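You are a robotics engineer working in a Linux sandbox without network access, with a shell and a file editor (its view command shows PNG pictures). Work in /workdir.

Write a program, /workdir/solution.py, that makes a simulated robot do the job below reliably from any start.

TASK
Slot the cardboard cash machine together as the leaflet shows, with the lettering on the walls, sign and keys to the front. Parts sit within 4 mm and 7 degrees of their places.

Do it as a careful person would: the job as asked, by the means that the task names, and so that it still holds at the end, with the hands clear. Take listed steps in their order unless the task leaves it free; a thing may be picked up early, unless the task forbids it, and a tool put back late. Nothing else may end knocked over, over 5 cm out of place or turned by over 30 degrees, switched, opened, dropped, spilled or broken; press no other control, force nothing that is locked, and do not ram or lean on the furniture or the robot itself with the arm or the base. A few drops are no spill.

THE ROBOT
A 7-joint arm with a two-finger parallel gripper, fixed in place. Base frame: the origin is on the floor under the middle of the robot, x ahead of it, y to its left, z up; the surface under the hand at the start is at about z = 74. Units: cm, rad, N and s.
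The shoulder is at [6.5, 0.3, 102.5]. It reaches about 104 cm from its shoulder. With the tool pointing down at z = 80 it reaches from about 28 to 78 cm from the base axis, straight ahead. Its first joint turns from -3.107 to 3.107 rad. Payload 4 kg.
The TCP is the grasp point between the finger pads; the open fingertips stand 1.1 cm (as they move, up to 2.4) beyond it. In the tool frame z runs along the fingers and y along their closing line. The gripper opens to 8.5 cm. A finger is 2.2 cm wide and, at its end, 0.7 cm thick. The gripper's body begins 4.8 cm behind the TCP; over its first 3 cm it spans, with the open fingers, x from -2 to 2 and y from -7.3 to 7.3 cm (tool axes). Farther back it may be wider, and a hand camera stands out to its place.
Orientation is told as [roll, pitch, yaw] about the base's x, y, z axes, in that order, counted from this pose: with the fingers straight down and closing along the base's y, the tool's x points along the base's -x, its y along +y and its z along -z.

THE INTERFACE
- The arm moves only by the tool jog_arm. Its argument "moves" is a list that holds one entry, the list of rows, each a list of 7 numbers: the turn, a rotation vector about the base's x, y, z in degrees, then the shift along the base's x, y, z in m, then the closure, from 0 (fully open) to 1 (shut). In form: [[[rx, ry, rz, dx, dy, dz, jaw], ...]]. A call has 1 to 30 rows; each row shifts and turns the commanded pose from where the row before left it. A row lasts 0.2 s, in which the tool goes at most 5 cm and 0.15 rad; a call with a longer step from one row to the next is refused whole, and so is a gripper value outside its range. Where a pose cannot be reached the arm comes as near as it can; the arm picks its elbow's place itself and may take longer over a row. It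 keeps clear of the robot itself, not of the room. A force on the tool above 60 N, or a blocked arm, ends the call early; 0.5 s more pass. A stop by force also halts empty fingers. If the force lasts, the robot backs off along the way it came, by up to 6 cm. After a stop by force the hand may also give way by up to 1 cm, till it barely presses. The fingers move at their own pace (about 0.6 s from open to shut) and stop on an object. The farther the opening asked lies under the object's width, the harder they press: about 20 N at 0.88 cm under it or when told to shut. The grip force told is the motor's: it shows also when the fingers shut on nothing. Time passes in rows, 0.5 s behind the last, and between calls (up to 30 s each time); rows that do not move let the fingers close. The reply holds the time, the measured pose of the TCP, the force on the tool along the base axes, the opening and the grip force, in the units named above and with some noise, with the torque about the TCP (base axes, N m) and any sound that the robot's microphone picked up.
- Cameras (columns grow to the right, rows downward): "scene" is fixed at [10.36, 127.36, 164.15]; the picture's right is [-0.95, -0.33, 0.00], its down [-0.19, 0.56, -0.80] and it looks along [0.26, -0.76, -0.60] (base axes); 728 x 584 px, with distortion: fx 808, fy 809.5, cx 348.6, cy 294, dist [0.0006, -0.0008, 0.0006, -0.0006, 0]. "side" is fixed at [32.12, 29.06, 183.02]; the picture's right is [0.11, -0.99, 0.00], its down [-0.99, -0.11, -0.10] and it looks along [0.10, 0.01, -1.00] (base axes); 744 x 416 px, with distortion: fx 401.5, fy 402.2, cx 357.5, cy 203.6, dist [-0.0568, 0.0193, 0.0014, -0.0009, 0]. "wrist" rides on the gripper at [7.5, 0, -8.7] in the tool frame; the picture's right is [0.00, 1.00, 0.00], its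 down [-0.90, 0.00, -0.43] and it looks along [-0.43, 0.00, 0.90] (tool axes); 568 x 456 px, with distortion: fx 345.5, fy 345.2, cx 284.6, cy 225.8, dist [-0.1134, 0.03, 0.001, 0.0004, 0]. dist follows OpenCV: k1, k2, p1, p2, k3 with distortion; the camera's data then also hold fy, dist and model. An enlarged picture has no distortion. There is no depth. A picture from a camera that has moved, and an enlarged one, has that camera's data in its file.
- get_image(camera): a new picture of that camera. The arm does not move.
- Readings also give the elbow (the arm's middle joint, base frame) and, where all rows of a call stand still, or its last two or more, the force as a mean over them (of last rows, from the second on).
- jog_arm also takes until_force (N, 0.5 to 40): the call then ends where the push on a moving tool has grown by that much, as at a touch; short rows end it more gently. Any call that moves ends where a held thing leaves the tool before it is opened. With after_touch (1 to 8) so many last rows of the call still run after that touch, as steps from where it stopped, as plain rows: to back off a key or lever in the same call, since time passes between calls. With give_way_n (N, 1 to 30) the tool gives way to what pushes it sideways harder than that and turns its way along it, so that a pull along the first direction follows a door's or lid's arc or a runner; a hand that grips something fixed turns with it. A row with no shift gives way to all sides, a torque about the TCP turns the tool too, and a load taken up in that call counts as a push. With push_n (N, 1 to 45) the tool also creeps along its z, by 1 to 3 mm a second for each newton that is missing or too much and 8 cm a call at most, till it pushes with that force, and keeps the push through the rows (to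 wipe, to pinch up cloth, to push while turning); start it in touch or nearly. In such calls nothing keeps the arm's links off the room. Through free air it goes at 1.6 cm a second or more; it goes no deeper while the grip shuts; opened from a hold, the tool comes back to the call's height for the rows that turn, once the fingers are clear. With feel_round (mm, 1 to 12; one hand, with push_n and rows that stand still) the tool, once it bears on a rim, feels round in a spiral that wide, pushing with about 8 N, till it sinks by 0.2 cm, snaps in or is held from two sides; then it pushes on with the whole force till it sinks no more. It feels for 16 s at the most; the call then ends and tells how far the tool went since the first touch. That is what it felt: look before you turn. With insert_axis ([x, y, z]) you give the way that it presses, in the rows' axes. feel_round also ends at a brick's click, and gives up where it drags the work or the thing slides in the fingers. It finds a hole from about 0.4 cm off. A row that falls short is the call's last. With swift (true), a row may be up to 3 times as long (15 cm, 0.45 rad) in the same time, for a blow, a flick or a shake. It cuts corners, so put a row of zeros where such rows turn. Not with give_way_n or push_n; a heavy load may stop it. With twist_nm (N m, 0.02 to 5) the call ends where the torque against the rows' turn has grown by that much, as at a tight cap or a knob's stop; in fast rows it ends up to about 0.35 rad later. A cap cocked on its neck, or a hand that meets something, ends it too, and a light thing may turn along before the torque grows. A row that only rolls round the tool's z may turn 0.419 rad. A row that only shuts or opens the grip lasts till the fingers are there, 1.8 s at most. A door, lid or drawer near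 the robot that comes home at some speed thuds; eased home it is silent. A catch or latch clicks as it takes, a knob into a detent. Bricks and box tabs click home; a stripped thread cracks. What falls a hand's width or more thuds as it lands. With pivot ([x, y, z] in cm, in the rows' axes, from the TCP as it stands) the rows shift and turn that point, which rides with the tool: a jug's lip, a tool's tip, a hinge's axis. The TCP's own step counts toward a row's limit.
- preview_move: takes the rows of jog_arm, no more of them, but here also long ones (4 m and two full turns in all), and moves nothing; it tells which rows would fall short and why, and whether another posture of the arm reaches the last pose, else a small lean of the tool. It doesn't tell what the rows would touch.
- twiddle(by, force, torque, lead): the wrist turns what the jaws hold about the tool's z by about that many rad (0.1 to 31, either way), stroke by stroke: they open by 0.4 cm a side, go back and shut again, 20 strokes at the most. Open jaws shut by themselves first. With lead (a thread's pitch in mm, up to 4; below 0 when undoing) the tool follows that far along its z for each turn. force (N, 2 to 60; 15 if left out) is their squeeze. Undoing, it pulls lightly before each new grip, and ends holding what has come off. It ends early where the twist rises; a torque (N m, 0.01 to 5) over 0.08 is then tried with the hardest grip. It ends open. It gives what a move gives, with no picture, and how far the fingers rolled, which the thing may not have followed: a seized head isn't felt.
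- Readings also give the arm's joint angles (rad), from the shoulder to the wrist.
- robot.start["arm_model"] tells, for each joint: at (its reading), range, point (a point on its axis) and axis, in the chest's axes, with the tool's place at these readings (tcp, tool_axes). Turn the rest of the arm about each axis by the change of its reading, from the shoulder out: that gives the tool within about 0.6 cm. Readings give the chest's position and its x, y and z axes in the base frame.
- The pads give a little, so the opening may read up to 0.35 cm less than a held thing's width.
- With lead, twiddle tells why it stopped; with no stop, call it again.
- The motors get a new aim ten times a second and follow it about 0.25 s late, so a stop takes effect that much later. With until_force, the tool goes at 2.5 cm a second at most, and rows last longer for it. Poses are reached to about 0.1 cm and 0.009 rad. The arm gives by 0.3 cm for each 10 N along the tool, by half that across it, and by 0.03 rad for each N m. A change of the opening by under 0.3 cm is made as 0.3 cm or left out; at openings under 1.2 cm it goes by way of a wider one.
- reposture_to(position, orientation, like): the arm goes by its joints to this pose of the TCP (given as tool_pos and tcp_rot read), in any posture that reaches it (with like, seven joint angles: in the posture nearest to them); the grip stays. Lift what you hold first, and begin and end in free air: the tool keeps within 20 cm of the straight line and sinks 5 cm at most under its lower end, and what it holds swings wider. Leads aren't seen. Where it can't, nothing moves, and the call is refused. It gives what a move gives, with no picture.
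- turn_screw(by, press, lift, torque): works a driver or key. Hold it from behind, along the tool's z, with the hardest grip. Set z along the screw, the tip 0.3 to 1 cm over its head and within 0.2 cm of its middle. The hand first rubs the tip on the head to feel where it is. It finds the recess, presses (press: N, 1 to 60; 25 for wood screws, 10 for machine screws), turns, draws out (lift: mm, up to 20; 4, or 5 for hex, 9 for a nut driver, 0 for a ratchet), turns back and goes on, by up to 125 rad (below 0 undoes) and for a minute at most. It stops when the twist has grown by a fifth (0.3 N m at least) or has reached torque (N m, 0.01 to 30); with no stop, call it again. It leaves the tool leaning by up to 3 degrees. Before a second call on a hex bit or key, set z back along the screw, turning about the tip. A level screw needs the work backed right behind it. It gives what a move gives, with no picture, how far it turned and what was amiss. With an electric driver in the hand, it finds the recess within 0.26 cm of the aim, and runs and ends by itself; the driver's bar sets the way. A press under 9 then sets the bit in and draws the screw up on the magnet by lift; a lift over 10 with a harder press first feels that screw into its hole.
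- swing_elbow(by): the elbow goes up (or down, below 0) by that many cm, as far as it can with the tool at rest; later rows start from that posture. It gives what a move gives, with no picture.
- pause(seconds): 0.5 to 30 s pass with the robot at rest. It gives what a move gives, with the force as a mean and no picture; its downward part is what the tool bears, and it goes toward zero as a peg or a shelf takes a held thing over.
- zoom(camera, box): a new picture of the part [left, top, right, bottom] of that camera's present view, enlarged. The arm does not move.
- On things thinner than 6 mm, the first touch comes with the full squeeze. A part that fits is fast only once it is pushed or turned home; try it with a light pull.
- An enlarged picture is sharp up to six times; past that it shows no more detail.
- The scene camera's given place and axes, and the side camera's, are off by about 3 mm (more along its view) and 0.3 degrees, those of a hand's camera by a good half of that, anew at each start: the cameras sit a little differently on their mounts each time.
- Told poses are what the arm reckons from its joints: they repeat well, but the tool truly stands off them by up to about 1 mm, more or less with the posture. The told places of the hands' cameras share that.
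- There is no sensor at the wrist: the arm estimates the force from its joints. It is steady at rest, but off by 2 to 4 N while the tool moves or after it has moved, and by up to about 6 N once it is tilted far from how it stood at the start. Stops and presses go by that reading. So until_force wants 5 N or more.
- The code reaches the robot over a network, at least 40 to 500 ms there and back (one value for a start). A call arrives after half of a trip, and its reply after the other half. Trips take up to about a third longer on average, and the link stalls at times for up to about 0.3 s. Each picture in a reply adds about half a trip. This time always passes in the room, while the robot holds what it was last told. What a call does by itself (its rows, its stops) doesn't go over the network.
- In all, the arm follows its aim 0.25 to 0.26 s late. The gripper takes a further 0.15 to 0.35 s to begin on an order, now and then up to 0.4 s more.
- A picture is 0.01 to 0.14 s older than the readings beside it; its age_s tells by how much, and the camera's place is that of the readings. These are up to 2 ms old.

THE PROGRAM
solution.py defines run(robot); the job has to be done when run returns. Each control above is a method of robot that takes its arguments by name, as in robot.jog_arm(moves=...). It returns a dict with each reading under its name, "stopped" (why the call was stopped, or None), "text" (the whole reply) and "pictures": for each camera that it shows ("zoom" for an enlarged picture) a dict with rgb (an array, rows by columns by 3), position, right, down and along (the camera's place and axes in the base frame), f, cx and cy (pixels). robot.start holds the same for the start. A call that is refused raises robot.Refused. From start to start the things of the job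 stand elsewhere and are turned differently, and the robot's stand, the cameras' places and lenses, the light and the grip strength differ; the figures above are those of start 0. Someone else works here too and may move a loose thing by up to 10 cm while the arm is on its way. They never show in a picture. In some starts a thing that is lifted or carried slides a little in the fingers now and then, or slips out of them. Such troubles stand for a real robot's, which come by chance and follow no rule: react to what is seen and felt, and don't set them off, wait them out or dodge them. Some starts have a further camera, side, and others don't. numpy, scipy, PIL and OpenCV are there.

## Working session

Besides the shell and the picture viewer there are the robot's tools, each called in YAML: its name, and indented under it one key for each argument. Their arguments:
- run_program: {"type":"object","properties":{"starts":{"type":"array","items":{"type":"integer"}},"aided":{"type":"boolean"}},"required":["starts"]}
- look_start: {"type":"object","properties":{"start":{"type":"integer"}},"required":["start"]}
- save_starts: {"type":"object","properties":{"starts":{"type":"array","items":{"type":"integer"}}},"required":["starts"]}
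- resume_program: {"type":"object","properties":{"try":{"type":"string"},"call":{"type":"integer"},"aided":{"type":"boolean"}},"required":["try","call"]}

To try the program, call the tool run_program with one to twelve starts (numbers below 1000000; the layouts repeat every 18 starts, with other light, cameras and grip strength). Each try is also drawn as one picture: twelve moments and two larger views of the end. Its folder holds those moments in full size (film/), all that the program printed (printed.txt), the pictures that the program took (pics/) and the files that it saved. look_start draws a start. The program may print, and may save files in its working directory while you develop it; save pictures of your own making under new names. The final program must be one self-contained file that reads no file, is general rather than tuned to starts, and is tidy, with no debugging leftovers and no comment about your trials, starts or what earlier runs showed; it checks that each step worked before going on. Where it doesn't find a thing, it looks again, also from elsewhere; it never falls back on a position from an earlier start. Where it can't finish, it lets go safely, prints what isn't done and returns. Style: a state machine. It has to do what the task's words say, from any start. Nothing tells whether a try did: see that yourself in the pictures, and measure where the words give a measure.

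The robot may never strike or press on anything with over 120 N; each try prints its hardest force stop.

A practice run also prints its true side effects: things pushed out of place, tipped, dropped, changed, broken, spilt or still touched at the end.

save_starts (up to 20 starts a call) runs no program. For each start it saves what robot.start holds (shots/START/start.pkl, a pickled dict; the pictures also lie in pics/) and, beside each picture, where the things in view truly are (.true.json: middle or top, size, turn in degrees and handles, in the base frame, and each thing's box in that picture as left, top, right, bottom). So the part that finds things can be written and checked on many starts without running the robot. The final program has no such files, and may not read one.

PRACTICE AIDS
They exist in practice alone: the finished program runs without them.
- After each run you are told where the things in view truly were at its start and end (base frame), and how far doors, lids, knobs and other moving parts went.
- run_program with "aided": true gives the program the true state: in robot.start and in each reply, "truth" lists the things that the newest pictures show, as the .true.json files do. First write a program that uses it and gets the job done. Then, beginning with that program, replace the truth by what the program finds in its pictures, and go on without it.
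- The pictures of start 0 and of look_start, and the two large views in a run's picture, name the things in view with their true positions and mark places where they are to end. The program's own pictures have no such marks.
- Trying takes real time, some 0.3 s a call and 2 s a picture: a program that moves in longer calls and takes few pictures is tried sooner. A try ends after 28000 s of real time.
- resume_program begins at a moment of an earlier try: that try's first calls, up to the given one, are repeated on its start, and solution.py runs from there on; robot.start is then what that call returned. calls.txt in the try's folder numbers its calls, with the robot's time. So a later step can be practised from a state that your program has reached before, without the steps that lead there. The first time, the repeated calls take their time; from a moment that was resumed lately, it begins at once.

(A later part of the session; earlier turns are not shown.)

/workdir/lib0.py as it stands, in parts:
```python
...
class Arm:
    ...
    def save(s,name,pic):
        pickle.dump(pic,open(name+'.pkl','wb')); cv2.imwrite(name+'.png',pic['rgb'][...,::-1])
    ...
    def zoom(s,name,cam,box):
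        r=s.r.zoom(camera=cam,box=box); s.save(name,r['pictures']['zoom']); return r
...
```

run_program:
  starts: [160,161,162,163,164,165,166,167,168,169,170,171]

```text
start 160: the program ran to its end; ended at 869 s after 446 calls; force stops 0; side effects: none; picture: runs/037_start160/film.png
truly, at the start (base frame, cm): yellow motor middle [44.2, -14.5, 75.7], turned -35.0 degrees; red battery middle [44.5, 18.2, 77.2], turned 100.0 degrees; card sleeve middle [45.9, -2.6, 77.5], turned -147.0 degrees; white receipt roll middle [45.5, 12.0, 76.3], turned -64.0 degrees; roller bearer middle [50.0, 53.5, 77.4], turned 0.0 degrees; roller bearer middle [50.0, 49.3, 77.4], turned 0.0 degrees; note roller middle [47.0, 41.5, 76.3], turned 0.0 degrees; note roller middle [52.0, 41.5, 76.3], turned 0.0 degrees; play money bundle middle [46.6, 28.5, 75.4], turned 50.0 degrees; side wall middle [53.0, 62.5, 82.9], turned 0.0 degrees; side wall middle [53.0, 58.0, 82.9], turned 0.0 degrees; front wall middle [65.0, -5.0, 77.8], turned -90.0 degrees; back wall middle [75.0, -5.0, 81.8], turned -90.0 degrees; screen panel middle [70.0, -5.0, 78.8], turned -90.0 degrees; deck panel middle [70.8, 52.5, 77.0], turned -90.0 degrees; key block middle [49.0, 19.5, 75.4], turned -90.0 degrees
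truly, at the end (base frame, cm): yellow motor middle [62.1, 21.0, 76.9], turned 0.0 degrees; red battery middle [69.5, 20.1, 78.4], turned 90.0 degrees; card sleeve middle [62.1, 17.8, 78.7], turned -90.0 degrees; white receipt roll middle [69.7, 27.2, 78.1], turned 178.0 degrees; roller bearer middle [62.7, 30.9, 78.0], turned 0.0 degrees; roller bearer middle [62.7, 23.7, 78.0], turned 0.0 degrees; note roller middle [65.0, 27.3, 79.0], turned 180.0 degrees; note roller middle [60.6, 27.5, 79.0], turned 180.0 degrees; play money bundle middle [63.0, 27.4, 80.5], turned 90.0 degrees; side wall middle [65.0, 32.6, 83.5], turned 0.0 degrees; side wall middle [64.9, 15.6, 83.5], turned 0.0 degrees; front wall middle [58.4, 24.1, 79.6], turned -90.0 degrees; back wall middle [71.6, 24.1, 83.6], turned -90.0 degrees; screen panel middle [67.9, 24.1, 86.6], turned -90.0 degrees; deck panel middle [61.7, 24.1, 83.6], turned -90.0 degrees; key block middle [61.8, 24.6, 83.5], turned -90.0 degrees
The cash machine is together.

start 161: the program ran to its end; ended at 703 s after 444 calls; force stops 0; side effects: none; picture: runs/037_start161/film.png
truly, at the start (base frame, cm): yellow motor middle [42.5, 5.0, 75.5], turned -155.0 degrees; red battery middle [45.6, -3.2, 77.2], turned 20.0 degrees; card sleeve middle [52.2, -7.6, 77.5], turned 167.0 degrees; white receipt roll middle [52.0, -19.1, 76.3], turned 151.0 degrees; roller bearer middle [50.0, 48.5, 77.4], turned 0.0 degrees; roller bearer middle [50.0, 44.3, 77.4], turned 0.0 degrees; note roller middle [47.0, 36.5, 76.3], turned 0.0 degrees; note roller middle [52.0, 36.5, 76.3], turned 0.0 degrees; play money bundle middle [47.3, 23.1, 75.4], turned -1.0 degrees; side wall middle [53.0,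 57.5, 82.9], turned 0.0 degrees; side wall middle [53.0, 53.0, 82.9], turned 0.0 degrees; front wall middle [65.0, -10.0, 77.8], turned -90.0 degrees; back wall middle [75.0, -10.0, 81.8], turned -90.0 degrees; screen panel middle [70.0, -10.0, 78.8], turned -90.0 degrees; deck panel middle [70.8, 47.5, 77.0], turned -90.0 degrees; key block middle [49.0, 14.5, 75.4], turned -90.0 degrees
truly, at the end (base frame, cm): yellow motor middle [62.3, 16.0, 76.9], turned 0.0 degrees; red battery middle [69.6, 15.1, 78.4], turned 91.0 degrees; card sleeve middle [62.3, 12.7, 78.7], turned -90.0 degrees; white receipt roll middle [69.8, 22.2, 78.1], turned 16.0 degrees; roller bearer middle [62.8, 25.9, 78.0], turned 0.0 degrees; roller bearer middle [62.8, 18.7, 78.0], turned 0.0 degrees; note roller middle [65.1, 22.2, 79.0], turned 180.0 degrees; note roller middle [60.7, 22.2, 79.0], turned 180.0 degrees; play money bundle middle [63.0, 22.3, 80.5], turned -90.0 degrees; side wall middle [65.1, 27.6, 83.5], turned 0.0 degrees; side wall middle [65.1, 10.6, 83.5], turned 0.0 degrees; front wall middle [58.5, 19.1, 79.6], turned -90.0 degrees; back wall middle [71.6, 19.1, 83.6], turned -90.0 degrees; screen panel middle [68.1, 19.1, 86.6], turned -90.0 degrees; deck panel middle [62.0, 19.1, 83.6], turned -90.0 degrees; key block middle [62.2, 19.6, 83.5], turned -90.0 degrees
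The cash machine is together.

start 162: the program ran to its end; ended at 699 s after 457 calls; force stops 0; side effects: none; picture: runs/037_start162/film.png
truly, at the start (base frame, cm): yellow motor middle [34.4, 25.8, 75.7], turned 2.0 degrees; red battery middle [34.0, -4.7, 77.2], turned -123.0 degrees; card sleeve middle [34.4, 4.8, 77.5], turned 61.0 degrees; white receipt roll middle [34.0, 9.9, 76.3], turned -178.0 degrees; roller bearer middle [40.0, 58.5, 77.4], turned 0.0 degrees; roller bearer middle [40.0, 54.3, 77.4], turned 0.0 degrees; note roller middle [37.0, 46.5, 76.3], turned 0.0 degrees; note roller middle [42.0, 46.5, 76.3], turned 0.0 degrees; play money bundle middle [36.6, 33.0, 75.4], turned 117.0 degrees; side wall middle [43.0, 67.5, 82.9], turned 0.0 degrees; side wall middle [43.0, 63.0, 82.9], turned 0.0 degrees; front wall middle [55.0, 0.0, 77.8], turned -90.0 degrees; back wall middle [65.0, 0.0, 81.8], turned -90.0 degrees; screen panel middle [60.0, 0.0, 78.8], turned -90.0 degrees; deck panel middle [60.8, 57.5, 77.0], turned -90.0 degrees; key block middle [33.3, 18.5, 75.4], turned -102.0 degrees
truly, at the end (base frame, cm): yellow motor middle [52.2, 26.0, 76.9], turned 0.0 degrees; red battery middle [59.6, 25.2, 78.4], turned -90.0 degrees; card sleeve middle [52.2, 22.7, 78.7], turned 90.0 degrees; white receipt roll middle [59.8, 32.0, 78.1], turned -87.0 degrees; roller bearer middle [52.9, 35.9, 78.0], turned 0.0 degrees; roller bearer middle [52.9, 28.6, 78.0], turned 0.0 degrees; note roller middle [55.1, 32.3, 79.0], turned -179.0 degrees; note roller middle [50.7, 32.5, 79.0], turned -179.0 degrees; play money bundle middle [53.0, 32.3, 80.5], turned 90.0 degrees; side wall middle [55.1, 37.6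, 83.5], turned 0.0 degrees; side wall middle [55.1, 20.6, 83.5], turned 0.0 degrees; front wall middle [48.5, 29.0, 79.6], turned -90.0 degrees; back wall middle [61.6, 29.2, 83.6], turned -90.0 degrees; screen panel middle [58.1, 29.1, 86.6], turned -90.0 degrees; deck panel middle [51.9, 29.0, 83.6], turned -90.0 degrees; key block middle [52.1, 29.6, 83.5], turned -90.0 degrees
The cash machine is together.

start 163: the program ran to its end; ended at 1026 s after 523 calls; force stops 0; side effects: none; picture: runs/037_start163/film.png
truly, at the start (base frame, cm): yellow motor middle [37.4, 16.1, 75.7], turned 36.0 degrees; red battery middle [41.9, -16.3, 74.8], turned 25.0 degrees; card sleeve middle [39.5, 2.5, 77.5], turned -90.0 degrees; white receipt roll middle [36.6, 7.9, 76.3], turned 62.0 degrees; roller bearer middle [40.0, 58.5, 77.4], turned 0.0 degrees; roller bearer middle [40.0, 54.3, 77.4], turned 0.0 degrees; note roller middle [37.0, 46.5, 76.3], turned 0.0 degrees; note roller middle [42.0, 46.5, 76.3], turned 0.0 degrees; play money bundle middle [36.8, 36.2, 75.4], turned -88.0 degrees; side wall middle [43.0, 67.5, 82.9], turned 0.0 degrees; side wall middle [43.0, 63.0, 82.9], turned 0.0 degrees; front wall middle [55.0, 0.0, 77.8], turned -90.0 degrees; back wall middle [65.0, 0.0, 81.8], turned -90.0 degrees; screen panel middle [60.0, 0.0, 78.8], turned -90.0 degrees; deck panel middle [60.8, 57.5, 77.0], turned -90.0 degrees; key block middle [35.2, 26.3, 75.4], turned 167.0 degrees
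truly, at the end (base frame, cm): yellow motor middle [52.2, 25.9, 76.9], turned 0.0 degrees; red battery middle [59.5, 25.1, 78.4], turned 90.0 degrees; card sleeve middle [52.3, 22.7, 78.7], turned -90.0 degrees; white receipt roll middle [59.9, 32.0, 78.1], turned 69.0 degrees; roller bearer middle [52.9, 35.9, 78.0], turned 0.0 degrees; roller bearer middle [52.9, 28.6, 78.0], turned 0.0 degrees; note roller middle [55.1, 32.4, 79.0], turned 180.0 degrees; note roller middle [50.7, 32.5, 79.0], turned 0.0 degrees; play money bundle middle [53.1, 32.3, 80.5], turned -90.0 degrees; side wall middle [55.1, 37.5, 83.5], turned 0.0 degrees; side wall middle [55.1, 20.5, 83.5], turned 0.0 degrees; front wall middle [48.5, 29.0, 79.6], turned -90.0 degrees; back wall middle [61.7, 29.0, 83.6], turned -90.0 degrees; screen panel middle [58.0, 29.0, 86.6], turned -90.0 degrees; deck panel middle [52.0, 29.1, 83.6], turned -90.0 degrees; key block middle [52.1, 29.6, 83.5], turned -90.0 degrees
battery: the battery is not where it was
The cash machine is together.

start 164: the program ran to its end; ended at 739 s after 451 calls; force stops 0; side effects: none; picture: runs/037_start164/film.png
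truly, at the start (base frame, cm): yellow motor middle [34.2, 6.4, 75.7], turned 127.0 degrees; red battery middle [42.3, -13.2, 77.2], turned -66.0 degrees; card sleeve middle [39.8, 0.0, 77.5], turned -96.0 degrees; white receipt roll middle [32.3, -10.7, 75.5], turned 140.0 degrees; roller bearer middle [40.0, 53.5, 77.4], turned 0.0 degrees; roller bearer middle [40.0, 49.3, 77.4], turned 0.0 degrees; note roller middle [37.0, 41.5, 76.3], turned 0.0 degrees; note roller middle [42.0, 41.5, 76.3], turned 0.0 degrees; play money bundle middle [34.9, 31.5, 75.4], turned 72.0 degrees; side wall middle [43.0, 62.5, 82.9], turned 0.0 degrees; side wall middle [43.0, 58.0, 82.9], turned 0.0 degrees; front wall middle [55.0, -5.0, 77.8], turned -90.0 degrees; back wall middle [65.0, -5.0, 81.8], turned -90.0 degrees; screen panel middle [60.0, -5.0, 78.8], turned -90.0 degrees; deck panel middle [60.8, 52.5, 77.0], turned -90.0 degrees; key block middle [39.0, 19.5, 75.4], turned -90.0 degrees
truly, at the end (base frame, cm): yellow motor middle [52.3, 20.9, 76.9], turned 0.0 degrees; red battery middle [59.6, 19.9, 78.4], turned 89.0 degrees; card sleeve middle [52.2, 17.7, 78.7], turned -90.0 degrees; white receipt roll middle [59.8, 27.0, 78.1], turned 69.0 degrees; roller bearer middle [52.9, 30.8, 78.0], turned -1.0 degrees; roller bearer middle [52.8, 23.6, 78.0], turned 0.0 degrees; note roller middle [55.1, 27.3, 79.0], turned 178.0 degrees; note roller middle [50.7, 27.3, 79.0], turned 179.0 degrees; play money bundle middle [53.1, 27.2, 80.5], turned 89.0 degrees; side wall middle [55.0, 32.5, 83.5], turned 0.0 degrees; side wall middle [54.9, 15.5, 83.5], turned 0.0 degrees; front wall middle [48.4, 24.0, 79.6], turned -90.0 degrees; back wall middle [61.6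, 24.0, 83.6], turned -90.0 degrees; screen panel middle [57.9, 24.0, 86.6], turned -90.0 degrees; deck panel middle [51.8, 24.0, 83.6], turned -90.0 degrees; key block middle [52.0, 24.5, 83.5], turned -90.0 degrees
The cash machine is together.

start 165: the program ran to its end; ended at 1053 s after 510 calls; force stops 0; side effects: none; picture: runs/037_start165/film.png
truly, at the start (base frame, cm): yellow motor middle [32.8, -1.0, 75.6], turned -131.0 degrees; red battery middle [39.8, -3.9, 77.2], turned 39.0 degrees; card sleeve middle [35.5, -13.9, 77.5], turned -146.0 degrees; white receipt roll middle [36.8, 15.9, 76.3], turned -84.0 degrees; roller bearer middle [40.0, 53.5, 77.4], turned 0.0 degrees; roller bearer middle [40.0, 49.3, 77.4], turned 0.0 degrees; note roller middle [37.0, 41.5, 76.3], turned 0.0 degrees; note roller middle [42.0, 41.5, 76.3], turned 0.0 degrees; play money bundle middle [38.7, 29.5, 75.4], turned 0.0 degrees; side wall middle [43.0, 62.5, 82.9], turned 0.0 degrees; side wall middle [43.0, 58.0, 82.9], turned 0.0 degrees; front wall middle [55.0, -5.0, 77.8], turned -90.0 degrees; back wall middle [65.0, -5.0, 81.8], turned -90.0 degrees; screen panel middle [60.0, -5.0, 78.8], turned -90.0 degrees; deck panel middle [60.8, 52.5, 77.0], turned -90.0 degrees; key block middle [37.2, 20.9, 75.4], turned 2.0 degrees
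truly, at the end (base frame, cm): yellow motor middle [52.3, 21.0, 76.9], turned 0.0 degrees; red battery middle [59.6, 20.0, 78.4], turned -90.0 degrees; card sleeve middle [52.3, 17.8, 78.7], turned -90.0 degrees; white receipt roll middle [59.9, 27.1, 78.1], turned 57.0 degrees; roller bearer middle [52.9, 30.9, 78.0], turned 0.0 degrees; roller bearer middle [52.9, 23.6, 78.0], turned 0.0 degrees; note roller middle [55.1, 27.4, 79.0], turned -180.0 degrees; note roller middle [50.7, 27.1, 79.0], turned -180.0 degrees; play money bundle middle [53.2, 27.2, 80.5], turned -90.0 degrees; side wall middle [55.1, 32.6, 83.5], turned 0.0 degrees; side wall middle [55.1, 15.6, 83.5], turned 0.0 degrees; front wall middle [48.5, 24.2, 79.6], turned -90.0 degrees; back wall middle [61.7, 24.2, 83.6], turned -90.0 degrees; screen panel middle [58.2, 24.1, 86.6], turned -90.0 degrees; deck panel middle [52.0, 24.1, 83.6], turned -90.0 degrees; key block middle [52.3, 24.7, 83.5], turned -90.0 degrees
front roller: it does not sit in its place
front roller: it does not sit in its place
The cash machine is together.

start 166: the program ran to its end; ended at 695 s after 442 calls; force stops 0; side effects: none; picture: runs/037_start166/film.png
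truly, at the start (base frame, cm): yellow motor middle [32.5, 40.7, 75.4], turned 94.0 degrees; red battery middle [37.0, 19.1, 77.2], turned -10.0 degrees; card sleeve middle [34.8, 6.9, 77.5], turned -124.0 degrees; white receipt roll middle [35.3, -3.4, 76.3], turned 126.0 degrees; roller bearer middle [40.0, 63.5, 77.4], turned 0.0 degrees; roller bearer middle [40.0, 59.3, 77.4], turned 0.0 degrees; note roller middle [37.0, 51.5, 76.3], turned 0.0 degrees; note roller middle [42.0, 51.5, 76.3], turned 0.0 degrees; play money bundle middle [40.1, 41.0, 75.4], turned -9.0 degrees; side wall middle [43.0, 72.5, 82.9], turned 0.0 degrees; side wall middle [43.0, 68.0, 82.9], turned 0.0 degrees; front wall middle [55.0, 5.0, 77.8], turned -90.0 degrees; back wall middle [65.0, 5.0, 81.8], turned -90.0 degrees; screen panel middle [60.0, 5.0, 78.8], turned -90.0 degrees; deck panel middle [60.9, 62.5, 77.0], turned -90.0 degrees; key block middle [35.5, 29.7, 75.4], turned -142.0 degrees
truly, at the end (base frame, cm): yellow motor middle [52.3, 31.0, 76.9], turned 0.0 degrees; red battery middle [59.6, 30.1, 78.4], turned -90.0 degrees; card sleeve middle [52.3, 27.8, 78.7], turned -90.0 degrees; white receipt roll middle [59.9, 37.1, 78.1], turned 5.0 degrees; roller bearer middle [52.9, 40.9, 78.0], turned 0.0 degrees; roller bearer middle [52.9, 33.6, 78.0], turned 0.0 degrees; note roller middle [55.1, 37.4, 79.0], turned -179.0 degrees; note roller middle [50.7, 37.4, 79.0], turned -180.0 degrees; play money bundle middle [53.2, 37.3, 80.5], turned 90.0 degrees; side wall middle [55.1, 42.6, 83.5], turned 0.0 degrees; side wall middle [55.1, 25.6, 83.5], turned 0.0 degrees; front wall middle [48.5, 34.1, 79.6], turned -90.0 degrees; back wall middle [61.7, 34.1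, 83.6], turned -90.0 degrees; screen panel middle [58.1, 34.1, 86.6], turned -90.0 degrees; deck panel middle [52.0, 34.1, 83.6], turned -90.0 degrees; key block middle [52.2, 34.5, 83.5], turned -90.0 degrees
The cash machine is together.

start 167: the program ran to its end; ended at 941 s after 562 calls; force stops 0; side effects: none; picture: runs/037_start167/film.png
truly, at the start (base frame, cm): yellow motor middle [34.2, -9.5, 75.7], turned 179.0 degrees; red battery middle [36.4, 9.3, 77.2], turned 77.0 degrees; card sleeve middle [36.8, 2.0, 77.5], turned -5.0 degrees; white receipt roll middle [32.0, 7.7, 75.5], turned 74.0 degrees; roller bearer middle [40.0, 58.5, 77.4], turned 0.0 degrees; roller bearer middle [40.0, 54.3, 77.4], turned 0.0 degrees; note roller middle [37.0, 46.5, 76.3], turned 0.0 degrees; note roller middle [42.0, 46.5, 76.3], turned 0.0 degrees; play money bundle middle [35.6, 34.7, 75.4], turned 74.0 degrees; side wall middle [43.0, 67.5, 82.9], turned 0.0 degrees; side wall middle [43.0, 63.0, 82.9], turned 0.0 degrees; front wall middle [55.0, 0.0, 77.8], turned -90.0 degrees; back wall middle [65.0, 0.0, 81.8], turned -90.0 degrees; screen panel middle [60.0, 0.0, 78.8], turned -90.0 degrees; deck panel middle [60.8, 57.5, 77.0], turned -90.0 degrees; key block middle [32.5, 17.4, 75.2], turned 111.0 degrees
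truly, at the end (base frame, cm): yellow motor middle [52.1, 25.9, 76.9], turned 0.0 degrees; red battery middle [59.5, 25.0, 78.4], turned 90.0 degrees; card sleeve middle [52.1, 22.7, 78.7], turned -90.0 degrees; white receipt roll middle [59.8, 32.0, 78.1], turned -31.0 degrees; roller bearer middle [52.7, 35.8, 78.0], turned 0.0 degrees; roller bearer middle [52.8, 28.6, 78.0], turned 0.0 degrees; note roller middle [54.9, 32.3, 79.0], turned 167.0 degrees; note roller middle [50.5, 32.4, 79.0], turned 161.0 degrees; play money bundle middle [52.9, 32.3, 80.5], turned -90.0 degrees; side wall middle [54.9, 37.5, 83.5], turned 0.0 degrees; side wall middle [54.9, 20.5, 83.5], turned 0.0 degrees; front wall middle [48.4, 29.0, 79.6], turned -90.0 degrees; back wall middle [61.6, 29.0, 83.6], turned -90.0 degrees; screen panel middle [57.9, 29.1, 86.6], turned -90.0 degrees; deck panel middle [51.7, 29.1, 83.7], turned -90.0 degrees; key block middle [51.9, 29.6, 83.5], turned -90.0 degrees
motor: it has slipped out of the fingers
motor: it has slid too far in the fingers
The cash machine is together.

start 168: the program ran to its end; ended at 866 s after 449 calls; force stops 0; side effects: none; picture: runs/037_start168/film.png
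truly, at the start (base frame, cm): yellow motor middle [40.8, 2.8, 75.7], turned -168.0 degrees; red battery middle [41.4, 9.6, 77.2], turned 145.0 degrees; card sleeve middle [44.3, -7.9, 77.5], turned -177.0 degrees; white receipt roll middle [44.3, 17.6, 76.3], turned -90.0 degrees; roller bearer middle [45.0, 58.5, 77.4], turned 0.0 degrees; roller bearer middle [45.0, 54.3, 77.4], turned 0.0 degrees; note roller middle [42.0, 46.5, 76.3], turned 0.0 degrees; note roller middle [47.0, 46.5, 76.3], turned 0.0 degrees; play money bundle middle [43.7, 34.5, 75.4], turned 0.0 degrees; side wall middle [48.0, 67.5, 82.9], turned 0.0 degrees; side wall middle [48.0, 63.0, 82.9], turned 0.0 degrees; front wall middle [60.0, 0.0, 77.8], turned -90.0 degrees; back wall middle [70.0, 0.0, 81.8], turned -90.0 degrees; screen panel middle [65.0, 0.0, 78.8], turned -90.0 degrees; deck panel middle [65.8, 57.5, 77.0], turned -90.0 degrees; key block middle [38.0, 24.5, 75.3], turned 76.0 degrees
truly, at the end (base frame, cm): yellow motor middle [57.2, 25.9, 76.9], turned 0.0 degrees; red battery middle [64.6, 25.1, 78.4], turned -90.0 degrees; card sleeve middle [57.2, 22.7, 78.7], turned 90.0 degrees; white receipt roll middle [64.8, 32.1, 78.1], turned -123.0 degrees; roller bearer middle [57.8, 35.9, 78.0], turned 0.0 degrees; roller bearer middle [57.8, 28.7, 78.0], turned 0.0 degrees; note roller middle [60.0, 32.4, 79.0], turned 180.0 degrees; note roller middle [55.6, 32.4, 79.0], turned -179.0 degrees; play money bundle middle [58.1, 32.3, 80.5], turned -90.0 degrees; side wall middle [60.1, 37.6, 83.5], turned 0.0 degrees; side wall middle [59.9, 20.5, 83.5], turned 0.0 degrees; front wall middle [53.4, 29.1, 79.6], turned -90.0 degrees; back wall middle [66.5, 29.0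, 83.6], turned -90.0 degrees; screen panel middle [63.0, 29.0, 86.6], turned -91.0 degrees; deck panel middle [56.9, 29.1, 83.6], turned -90.0 degrees; key block middle [57.0, 29.6, 83.5], turned -90.0 degrees
The cash machine is together.

start 169: the program ran to its end; ended at 750 s after 447 calls; force stops 0; side effects: none; picture: runs/037_start169/film.png
truly, at the start (base frame, cm): yellow motor middle [43.3, 1.2, 75.7], turned 22.0 degrees; red battery middle [39.8, -5.8, 77.2], turned -126.0 degrees; card sleeve middle [41.1, -18.7, 77.5], turned 95.0 degrees; white receipt roll middle [35.8, 8.5, 75.1], turned -88.0 degrees; roller bearer middle [45.0, 48.5, 77.4], turned 0.0 degrees; roller bearer middle [45.0, 44.3, 77.4], turned 0.0 degrees; note roller middle [42.0, 36.5, 76.3], turned 0.0 degrees; note roller middle [47.0, 36.5, 76.3], turned 0.0 degrees; play money bundle middle [40.7, 25.7, 75.4], turned 15.0 degrees; side wall middle [48.0, 57.5, 82.9], turned 0.0 degrees; side wall middle [48.0, 53.0, 82.9], turned 0.0 degrees; front wall middle [60.0, -10.0, 77.8], turned -90.0 degrees; back wall middle [70.0, -10.0, 81.8], turned -90.0 degrees; screen panel middle [65.0, -10.0, 78.8], turned -90.0 degrees; deck panel middle [65.8, 47.5, 77.0], turned -90.0 degrees; key block middle [40.6, 14.1, 75.4], turned 93.0 degrees
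truly, at the end (base frame, cm): yellow motor middle [57.2, 16.0, 76.9], turned 0.0 degrees; red battery middle [64.5, 15.0, 78.4], turned -90.0 degrees; card sleeve middle [57.3, 12.8, 78.7], turned 90.0 degrees; white receipt roll middle [64.8, 22.2, 78.1], turned 144.0 degrees; roller bearer middle [57.9, 25.8, 78.0], turned 0.0 degrees; roller bearer middle [57.9, 18.6, 78.0], turned 0.0 degrees; note roller middle [60.1, 22.3, 79.0], turned 0.0 degrees; note roller middle [55.7, 22.2, 79.0], turned 0.0 degrees; play money bundle middle [58.0, 22.3, 80.5], turned -90.0 degrees; side wall middle [60.1, 27.6, 83.5], turned 0.0 degrees; side wall middle [60.1, 10.6, 83.5], turned 0.0 degrees; front wall middle [53.5, 19.1, 79.6], turned -90.0 degrees; back wall middle [66.7, 19.1, 83.6], turned -90.0 degrees; screen panel middle [63.1, 19.1, 86.6], turned -90.0 degrees; deck panel middle [56.9, 19.1, 83.6], turned -90.0 degrees; key block middle [57.1, 19.6, 83.5], turned -90.0 degrees
The cash machine is together.

start 170: the program ran to its end; ended at 929 s after 459 calls; force stops 0; side effects: none; picture: runs/037_start170/film.png
truly, at the start (base frame, cm): yellow motor middle [39.5, 17.5, 75.7], turned 0.0 degrees; red battery middle [38.5, 12.5, 77.2], turned -90.0 degrees; card sleeve middle [39.0, -4.1, 77.5], turned 130.0 degrees; white receipt roll middle [30.2, 14.6, 75.1], turned 96.0 degrees; roller bearer middle [40.0, 63.5, 77.4], turned 0.0 degrees; roller bearer middle [40.0, 59.3, 77.4], turned 0.0 degrees; note roller middle [37.0, 51.5, 76.3], turned 0.0 degrees; note roller middle [42.0, 51.5, 76.3], turned 0.0 degrees; play money bundle middle [37.5, 32.1, 75.4], turned -93.0 degrees; side wall middle [43.0, 72.5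, 82.9], turned 0.0 degrees; side wall middle [43.0, 68.0, 82.9], turned 0.0 degrees; front wall middle [55.0, 5.0, 77.8], turned -90.0 degrees; back wall middle [65.0, 5.0, 81.8], turned -90.0 degrees; screen panel middle [60.0, 5.0, 78.8], turned -90.0 degrees; deck panel middle [60.8, 62.5, 77.0], turned -90.0 degrees; key block middle [36.4, 24.8, 75.4], turned -80.0 degrees
truly, at the end (base frame, cm): yellow motor middle [52.2, 30.9, 76.9], turned 0.0 degrees; red battery middle [59.5, 30.0, 78.4], turned -90.0 degrees; card sleeve middle [52.1, 27.6, 78.7], turned 90.0 degrees; white receipt roll middle [59.7, 37.0, 78.1], turned 112.0 degrees; roller bearer middle [52.8, 40.8, 78.0], turned 0.0 degrees; roller bearer middle [52.8, 33.6, 78.0], turned 0.0 degrees; note roller middle [55.0, 37.3, 79.0], turned 166.0 degrees; note roller middle [50.6, 37.3, 79.0], turned 161.0 degrees; play money bundle middle [52.9, 37.3, 80.5], turned 89.0 degrees; side wall middle [55.1, 42.5, 83.5], turned 0.0 degrees; side wall middle [55.0, 25.5, 83.5], turned 0.0 degrees; front wall middle [48.4, 34.0, 79.6], turned -90.0 degrees; back wall middle [61.6, 34.0, 83.6], turned -90.0 degrees; screen panel middle [58.1, 34.0, 86.6], turned -90.0 degrees; deck panel middle [51.9, 34.0, 83.6], turned -90.0 degrees; key block middle [52.1, 34.5, 83.5], turned -90.0 degrees
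The cash machine is together.

start 171: the program ran to its end; ended at 742 s after 449 calls; force stops 0; side effects: none; picture: runs/037_start171/film.png
truly, at the start (base frame, cm): yellow motor middle [33.6, -6.3, 75.7], turned -171.0 degrees; red battery middle [40.6, 4.2, 77.2], turned 52.0 degrees; card sleeve middle [40.1, -11.0, 77.5], turned 165.0 degrees; white receipt roll middle [35.5, 7.4, 76.3], turned -56.0 degrees; roller bearer middle [40.0, 58.5, 77.4], turned 0.0 degrees; roller bearer middle [40.0, 54.3, 77.4], turned 0.0 degrees; note roller middle [37.0, 46.5, 76.3], turned 0.0 degrees; note roller middle [42.0, 46.5, 76.3], turned 0.0 degrees; play money bundle middle [35.0, 34.8, 75.4], turned -79.0 degrees; side wall middle [43.0, 67.5, 82.9], turned 0.0 degrees; side wall middle [43.0, 63.0, 82.9], turned 0.0 degrees; front wall middle [55.0, 0.0, 77.8], turned -90.0 degrees; back wall middle [65.0, 0.0, 81.8], turned -90.0 degrees; screen panel middle [60.0, 0.0, 78.8], turned -90.0 degrees; deck panel middle [60.8, 57.5, 77.0], turned -90.0 degrees; key block middle [36.8, 25.4, 75.4], turned -81.0 degrees
truly, at the end (base frame, cm): yellow motor middle [52.3, 26.0, 76.9], turned 0.0 degrees; red battery middle [59.6, 25.0, 78.4], turned -90.0 degrees; card sleeve middle [52.3, 22.8, 78.7], turned 90.0 degrees; white receipt roll middle [59.9, 32.1, 78.1], turned 70.0 degrees; roller bearer middle [52.9, 35.8, 78.0], turned 0.0 degrees; roller bearer middle [52.9, 28.7, 78.0], turned 0.0 degrees; note roller middle [55.1, 32.4, 79.0], turned 180.0 degrees; note roller middle [50.7, 32.3, 79.0], turned 0.0 degrees; play money bundle middle [53.1, 32.3, 80.5], turned 89.0 degrees; side wall middle [55.1, 37.5,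 83.5], turned 0.0 degrees; side wall middle [55.1, 20.6, 83.5], turned 0.0 degrees; front wall middle [48.5, 29.1, 79.6], turned -90.0 degrees; back wall middle [61.7, 29.1, 83.6], turned -90.0 degrees; screen panel middle [58.1, 29.1, 86.6], turned -90.0 degrees; deck panel middle [51.9, 29.1, 83.6], turned -90.0 degrees; key block middle [52.1, 29.5, 83.5], turned -91.0 degrees
The cash machine is together.
```

```bash
cd /workdir; cat ends.py; python ends.py '037*'; ls runs/037_start160 runs/037_start160/film; cat runs/037_start160/printed.txt | head
```

```text
import sys, glob
from PIL import Image, ImageDraw
runs = sorted(r for pat in sys.argv[1:] for r in glob.glob('runs/' + pat))
tiles = []
for r in runs:
    im = Image.open(r + '/film.png').convert('RGB')
    last = Image.open(sorted(glob.glob(r + '/film/*.png'))[-1]).convert('RGB')
    w, h = im.size
    t = Image.new('RGB', (1000, 400))
    t.paste(last.resize((500, 400)), (0, 0))
    t.paste(im.crop((710, 600, 1210, 1000)), (500, 0))
    ImageDraw.Draw(t).text((5, 5), r, fill='red')
    tiles.append(t)
cols = 2 if len(tiles) > 2 else 1
out = Image.new('RGB', (1000 * cols, 400 * ((len(tiles) + cols - 1) // cols)))
for i, t in enumerate(tiles):
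    out.paste(t, (1000 * (i % cols), 400 * (i // cols)))
out.save('v/ends.png')
runs/037_start160:
calls.txt
film
film.png
pics
printed.txt
solution.py

runs/037_start160/film:
00_0s.png
01_27s.png
02_85s.png
03_113s.png
04_162s.png
05_203s.png
06_284s.png
07_354s.png
08_490s.png
09_609s.png
10_794s.png
11_869s.png
The cash machine is together.
```

View /workdir/v/ends.png

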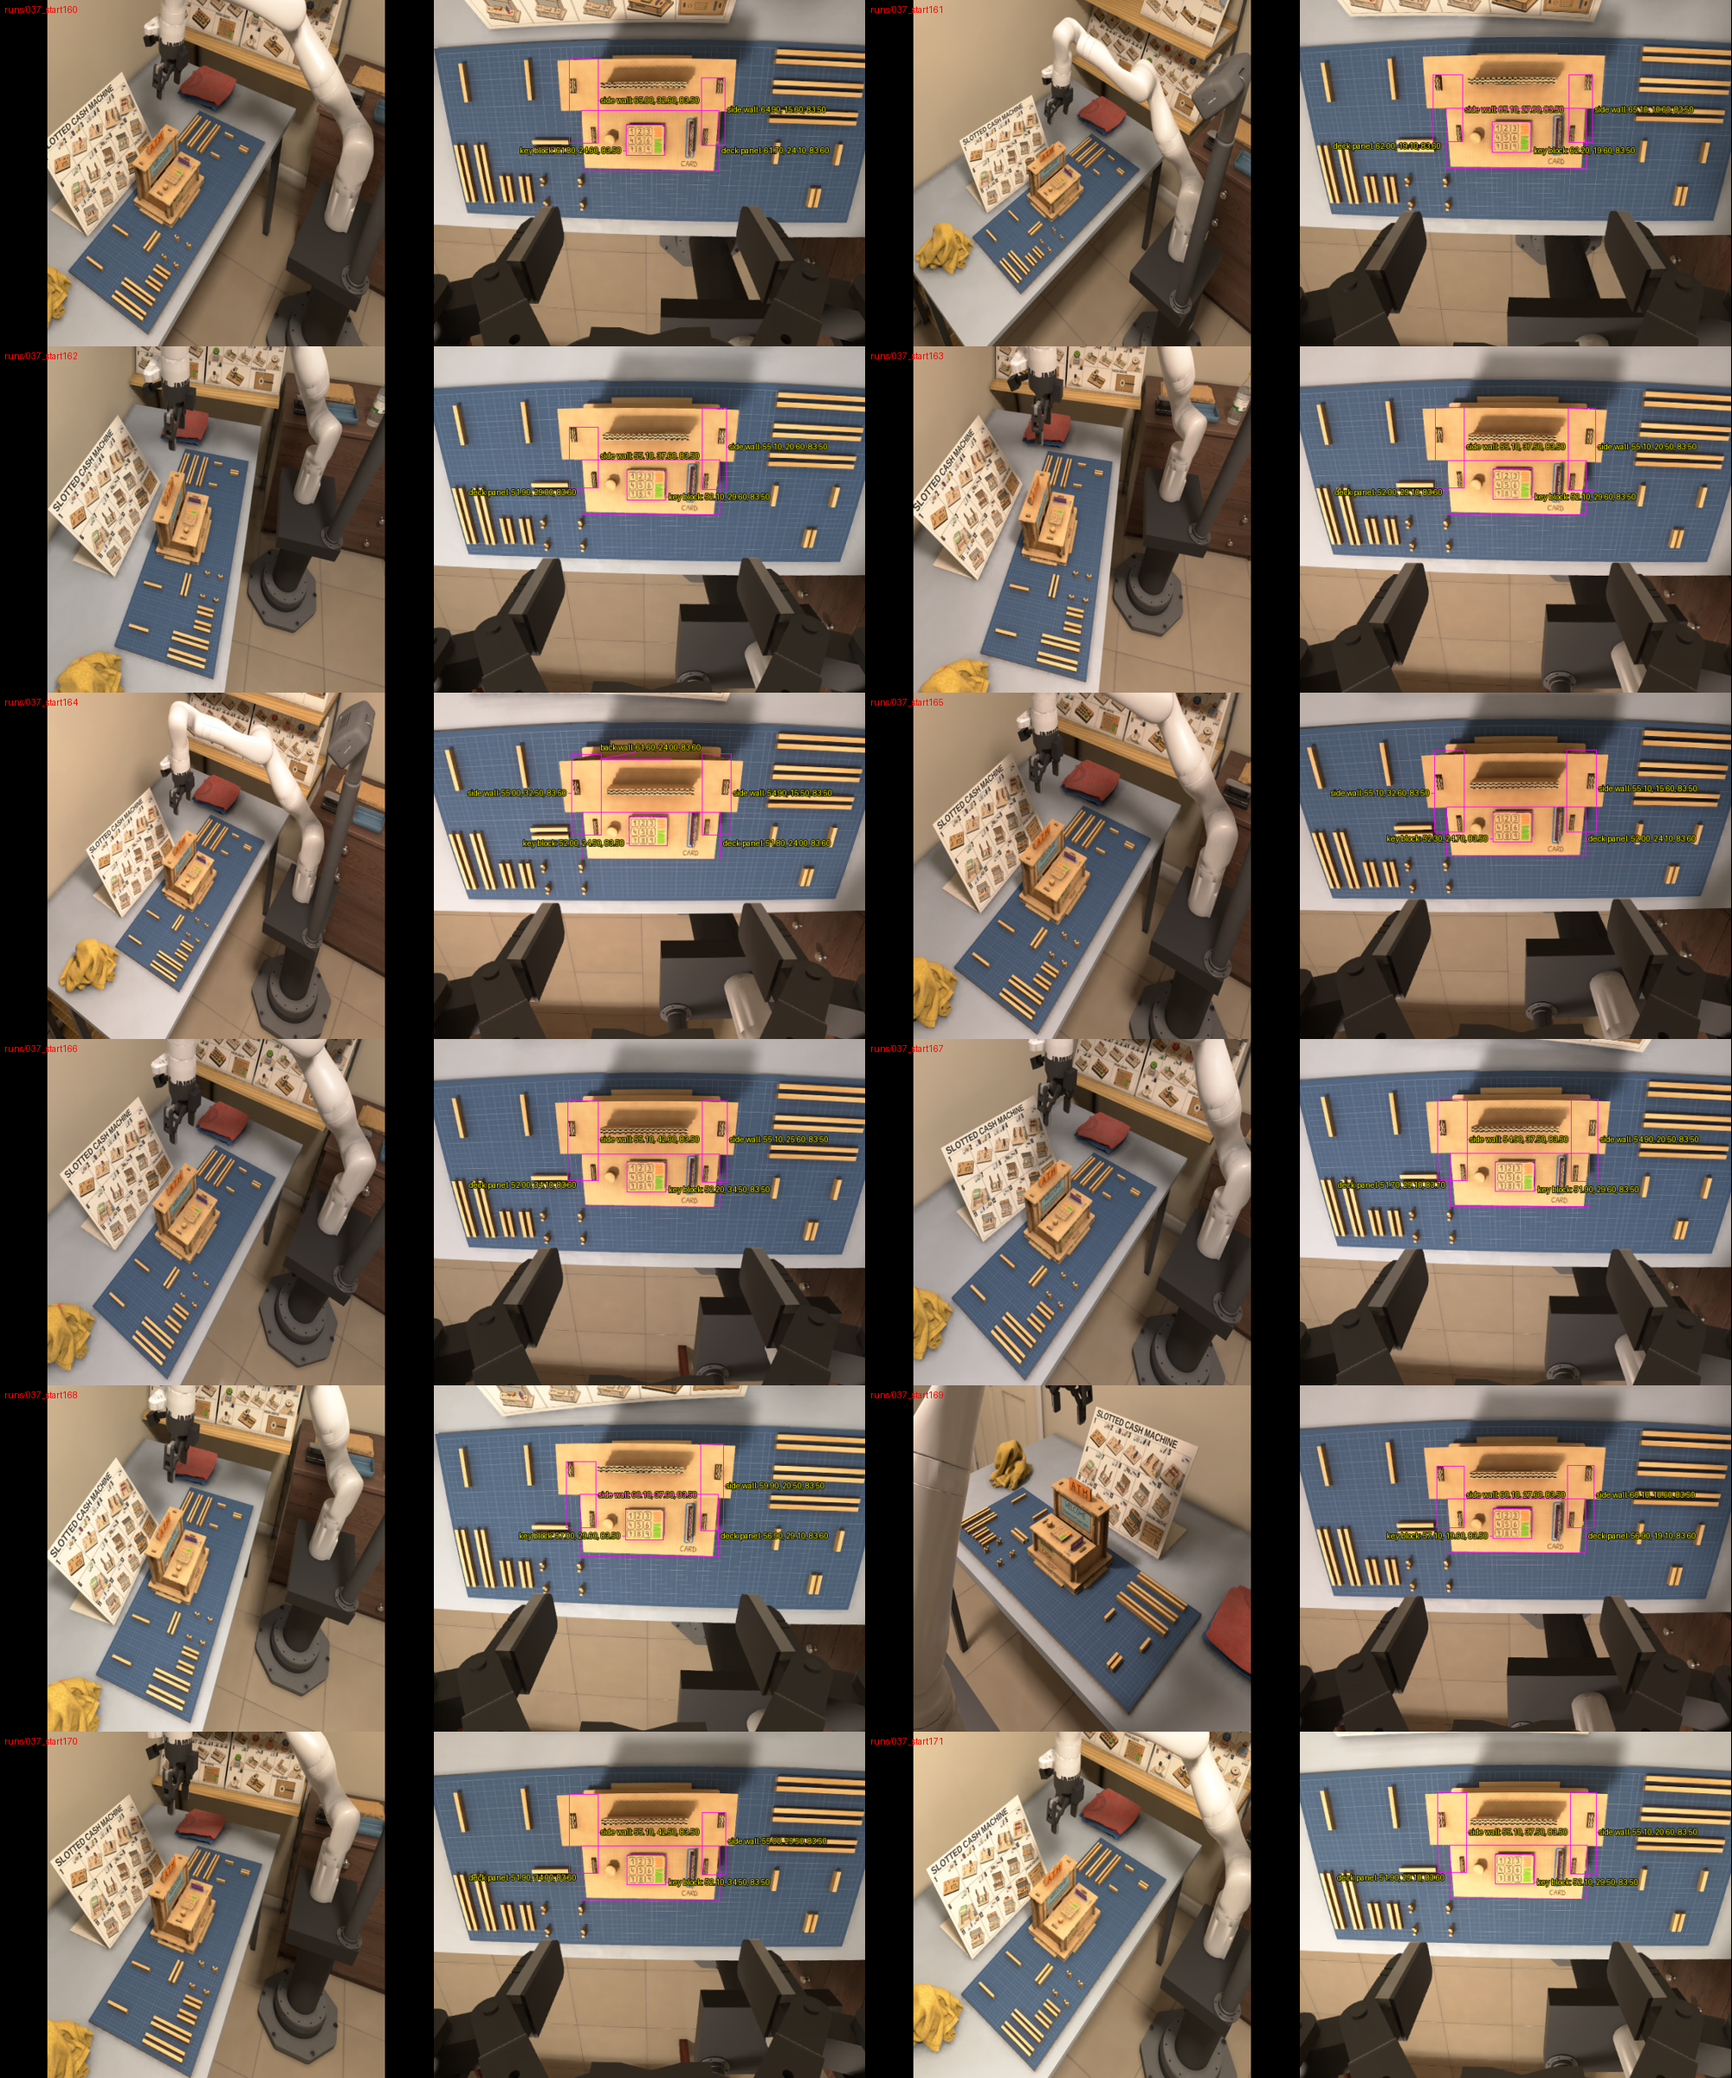

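```bash
cd /workdir; ls start0 start0/pics shots | head -40; cat shots/*/pics/000_scene.true.json 2>/dev/null | head -c 2500; ls v | head -80; ls *.md *.txt 2>/dev/null
```

```text
shots:
0
1
10
11
12
13
14
15
16
17
2
3
4
5
6
7
8
9

start0:
pics

start0/pics:
000_scene.json
000_scene.png
000_side.json
000_side.png
000_wrist.json
000_wrist.png
{"time_s": 0.0, "things": [{"name": "yellow motor", "centre": [34.4, 25.8, 75.7], "size": [6.2, 2.2, 1.9], "yaw": 2.0, "tilt": 0, "foot_top_z": [74.8, 76.7], "box": [386, 337, 423, 356]}, {"name": "red battery", "centre": [34.0, -4.7, 77.2], "size": [2.6, 1.7, 4.8], "yaw": -123.0, "tilt": 0, "foot_top_z": [74.8, 79.5], "box": [440, 233, 456, 259]}, {"name": "card sleeve", "centre": [34.4, 4.8, 77.5], "size": [1.8, 6.2, 5.4], "yaw": 61.0, "tilt": 0, "foot_top_z": [74.8, 80.2], "box": [418, 249, 451, 290]}, {"name": "white receipt roll", "centre": [34.0, 9.9, 76.3], "size": [2.4, 2.4, 3.0], "yaw": -178.0, "tilt": 0, "foot_top_z": [74.8, 77.8], "box": [423, 280, 437, 301]}, {"name": "roller bearer", "centre": [40.0, 58.5, 77.4], "size": [7.2, 5.2, 0.6], "yaw": 0.0, "tilt": 90, "foot_top_z": [74.8, 79.9], "box": [277, 452, 328, 488]}, {"name": "roller bearer", "centre": [40.0, 54.3, 77.4], "size": [7.2, 5.2, 0.6], "yaw": 0.0, "tilt": 90, "foot_top_z": [74.8, 79.9], "box": [289, 431, 338, 466]}, {"name": "note roller", "centre": [37.0, 46.5, 76.3], "size": [1.8, 1.8, 8.8], "yaw": 0.0, "tilt": 90, "foot_top_z": [75.4, 77.2], "box": [338, 403, 362, 446]}, {"name": "note roller", "centre": [42.0, 46.5, 76.3], "size": [1.8, 1.8, 8.8], "yaw": 0.0, "tilt": 90, "foot_top_z": [75.4, 77.2], "box": [307, 396, 332, 436]}, {"name": "play money bundle", "centre": [36.6, 33.0, 75.4], "size": [5.2, 8.0, 1.2], "yaw": 117.0, "tilt": 0, "foot_top_z": [74.8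, 76.0], "box": [353, 356, 407, 387]}, {"name": "side wall", "centre": [43.0, 67.5, 82.9], "size": [15.6, 16.2, 0.6], "yaw": 0.0, "tilt": 90, "foot_top_z": [74.8, 90.9], "box": [191, 434, 313, 543]}, {"name": "side wall", "centre": [43.0, 63.0, 82.9], "size": [15.6, 16.2, 0.6], "yaw": 0.0, "tilt": 90, "foot_top_z": [74.8, 90.9], "box": [208, 409, 325, 516]}, {"name": "front wall", "centre": [55.0, 0.0, 77.8], "size": [20.4, 6.0, 0.6], "yaw": -90.0, "tilt": 90, "foot_top_z": [74.8, 80.8], "box": [320, 198, 357, 276]}, {"name": "back wall", "centre": [65.0, 0.0, 81.8], "size": [20.4, 14.0, 0.6], "yaw": -90.0, "tilt": 90, "foot_top_z": [74.8, 88.8], "box": [268, 155, 312, 267]}, {"name": "screen panel", "centre": [60.0, 0.0, 78.8], "size": [20.4, 8.0, 0.6], "yaw": -90.0, "tilt": 90, "foot_top_z": [74.8, 82.8], "box": [295, 185, 334, 271]}, {"name": "deck panel", "centre": [60.8, 57.5, 77.0], "size": [20.4, 9.3, 2.1], "yaw": -90.0, "tilt": 0, "foot_top_z": [76.0, 78.1], "box": [108, 384, 232, 500]}, {"name": "key block", "centre": a.png
a.txt
all.png
b.png
b.txt
c6.png
c7.png
cands.pkl
cells.png
drop_015_start14_rece.png
drop_016_start14_card.png
drop_017_start24_card.png
drop_017_start24_rece.png
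drop_017_start25_rece.png
drop_017_start31_key .png
drop_017_start31_mone.png
drop_017_start31_rece.png
ends.png
loose.png
loose0.png
loose1.png
loose10.png
loose11.png
loose12.png
loose13.png
loose14.png
loose16.png
loose17.png
loose3.png
loose7.png
loose8.png
loose_0.pkl
loose_11.pkl
m1.png
m2.png
m3.png
m4.png
o.png
o1.png
o1.txt
o2.txt
prof
t31.txt
a.txt
t64a.txt
t64b.txt
```

View /workdir/start0/pics/000_scene.png

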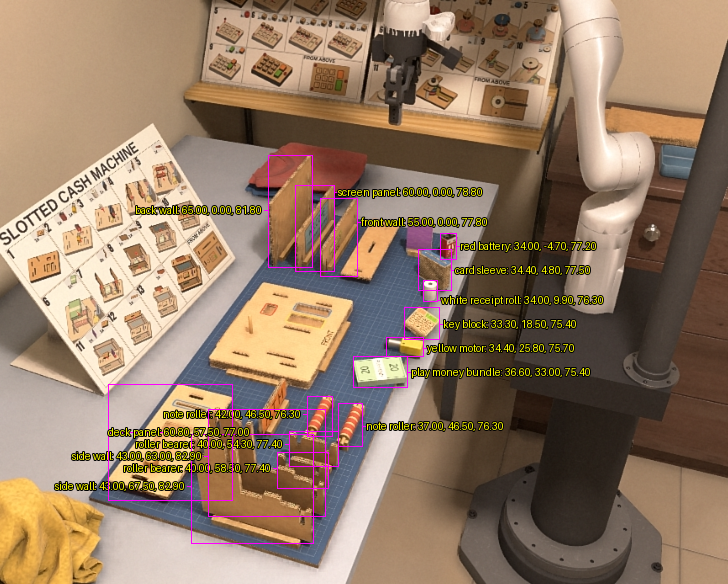

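```bash
cd /workdir; ls runs | head -8; ls runs/00[1-3]*/pics | head -60; ls *.png | head -30
```

```text
002_start0
003_start0
004_start0
005_start0
006_start0
007_start0
008_start0
009_start0
runs/002_start0/pics:
000_scene.json
000_scene.png
000_side.json
000_side.png
000_wrist.json
000_wrist.png
001_zoom.json
001_zoom.png
004_wrist.json
004_wrist.png
005_zoom.json
005_zoom.png
006_zoom.json
006_zoom.png
007_zoom.json
007_zoom.png
008_zoom.json
008_zoom.png

runs/003_start0/pics:
000_scene.json
000_scene.png
000_side.json
000_side.png
000_wrist.json
000_wrist.png
005_wrist.json
005_wrist.pngls: cannot access '*.png': No such file or directory
```

```bash
cd /workdir; python - <<'E'
from PIL import Image, ImageDraw
import glob
fs=sorted(glob.glob('runs/002_start0/pics/*zoom.png'))+sorted(glob.glob('runs/003_start0/pics/*zoom.png'))[:15]
out=Image.new('RGB',(300*5,240*((len(fs)+4)//5)))
for i,f in enumerate(fs):
    im=Image.open(f).convert('RGB').resize((300,240)); ImageDraw.Draw(im).text((3,3),f[5:8]+f[-13:-4],fill='red'); out.paste(im,(300*(i%5),240*(i//5)))
out.save('v/o.png')
E
```

```text
(no output)
```

View /workdir/v/o.png

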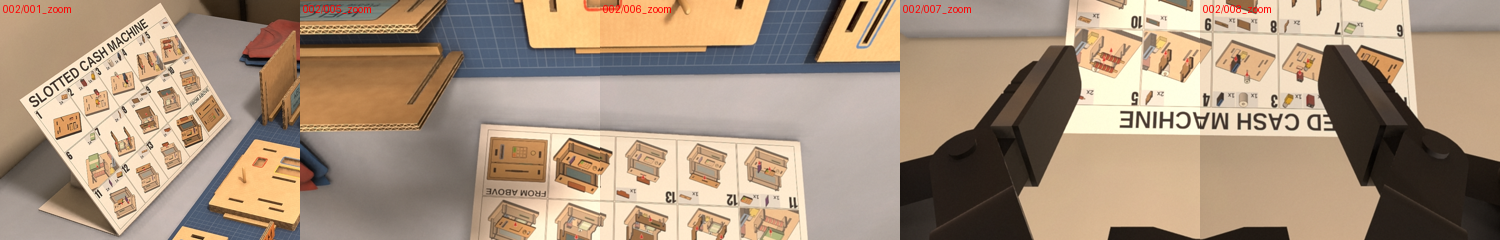

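```bash
cd /workdir; python - <<'E'
from PIL import Image, ImageDraw
import glob
fs=[f for r in ('003','004') for f in sorted(glob.glob(f'runs/{r}_start0/pics/*.png'))[3:33]]
out=Image.new('RGB',(200*10,160*((len(fs)+9)//10)))
for i,f in enumerate(fs):
    im=Image.open(f).convert('RGB').resize((200,160)); ImageDraw.Draw(im).text((3,3),f[5:8]+f.split('/')[-1][:5],fill='red'); out.paste(im,(200*(i%10),160*(i//10)))
out.save('v/o.png')
E
```

```text
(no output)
```

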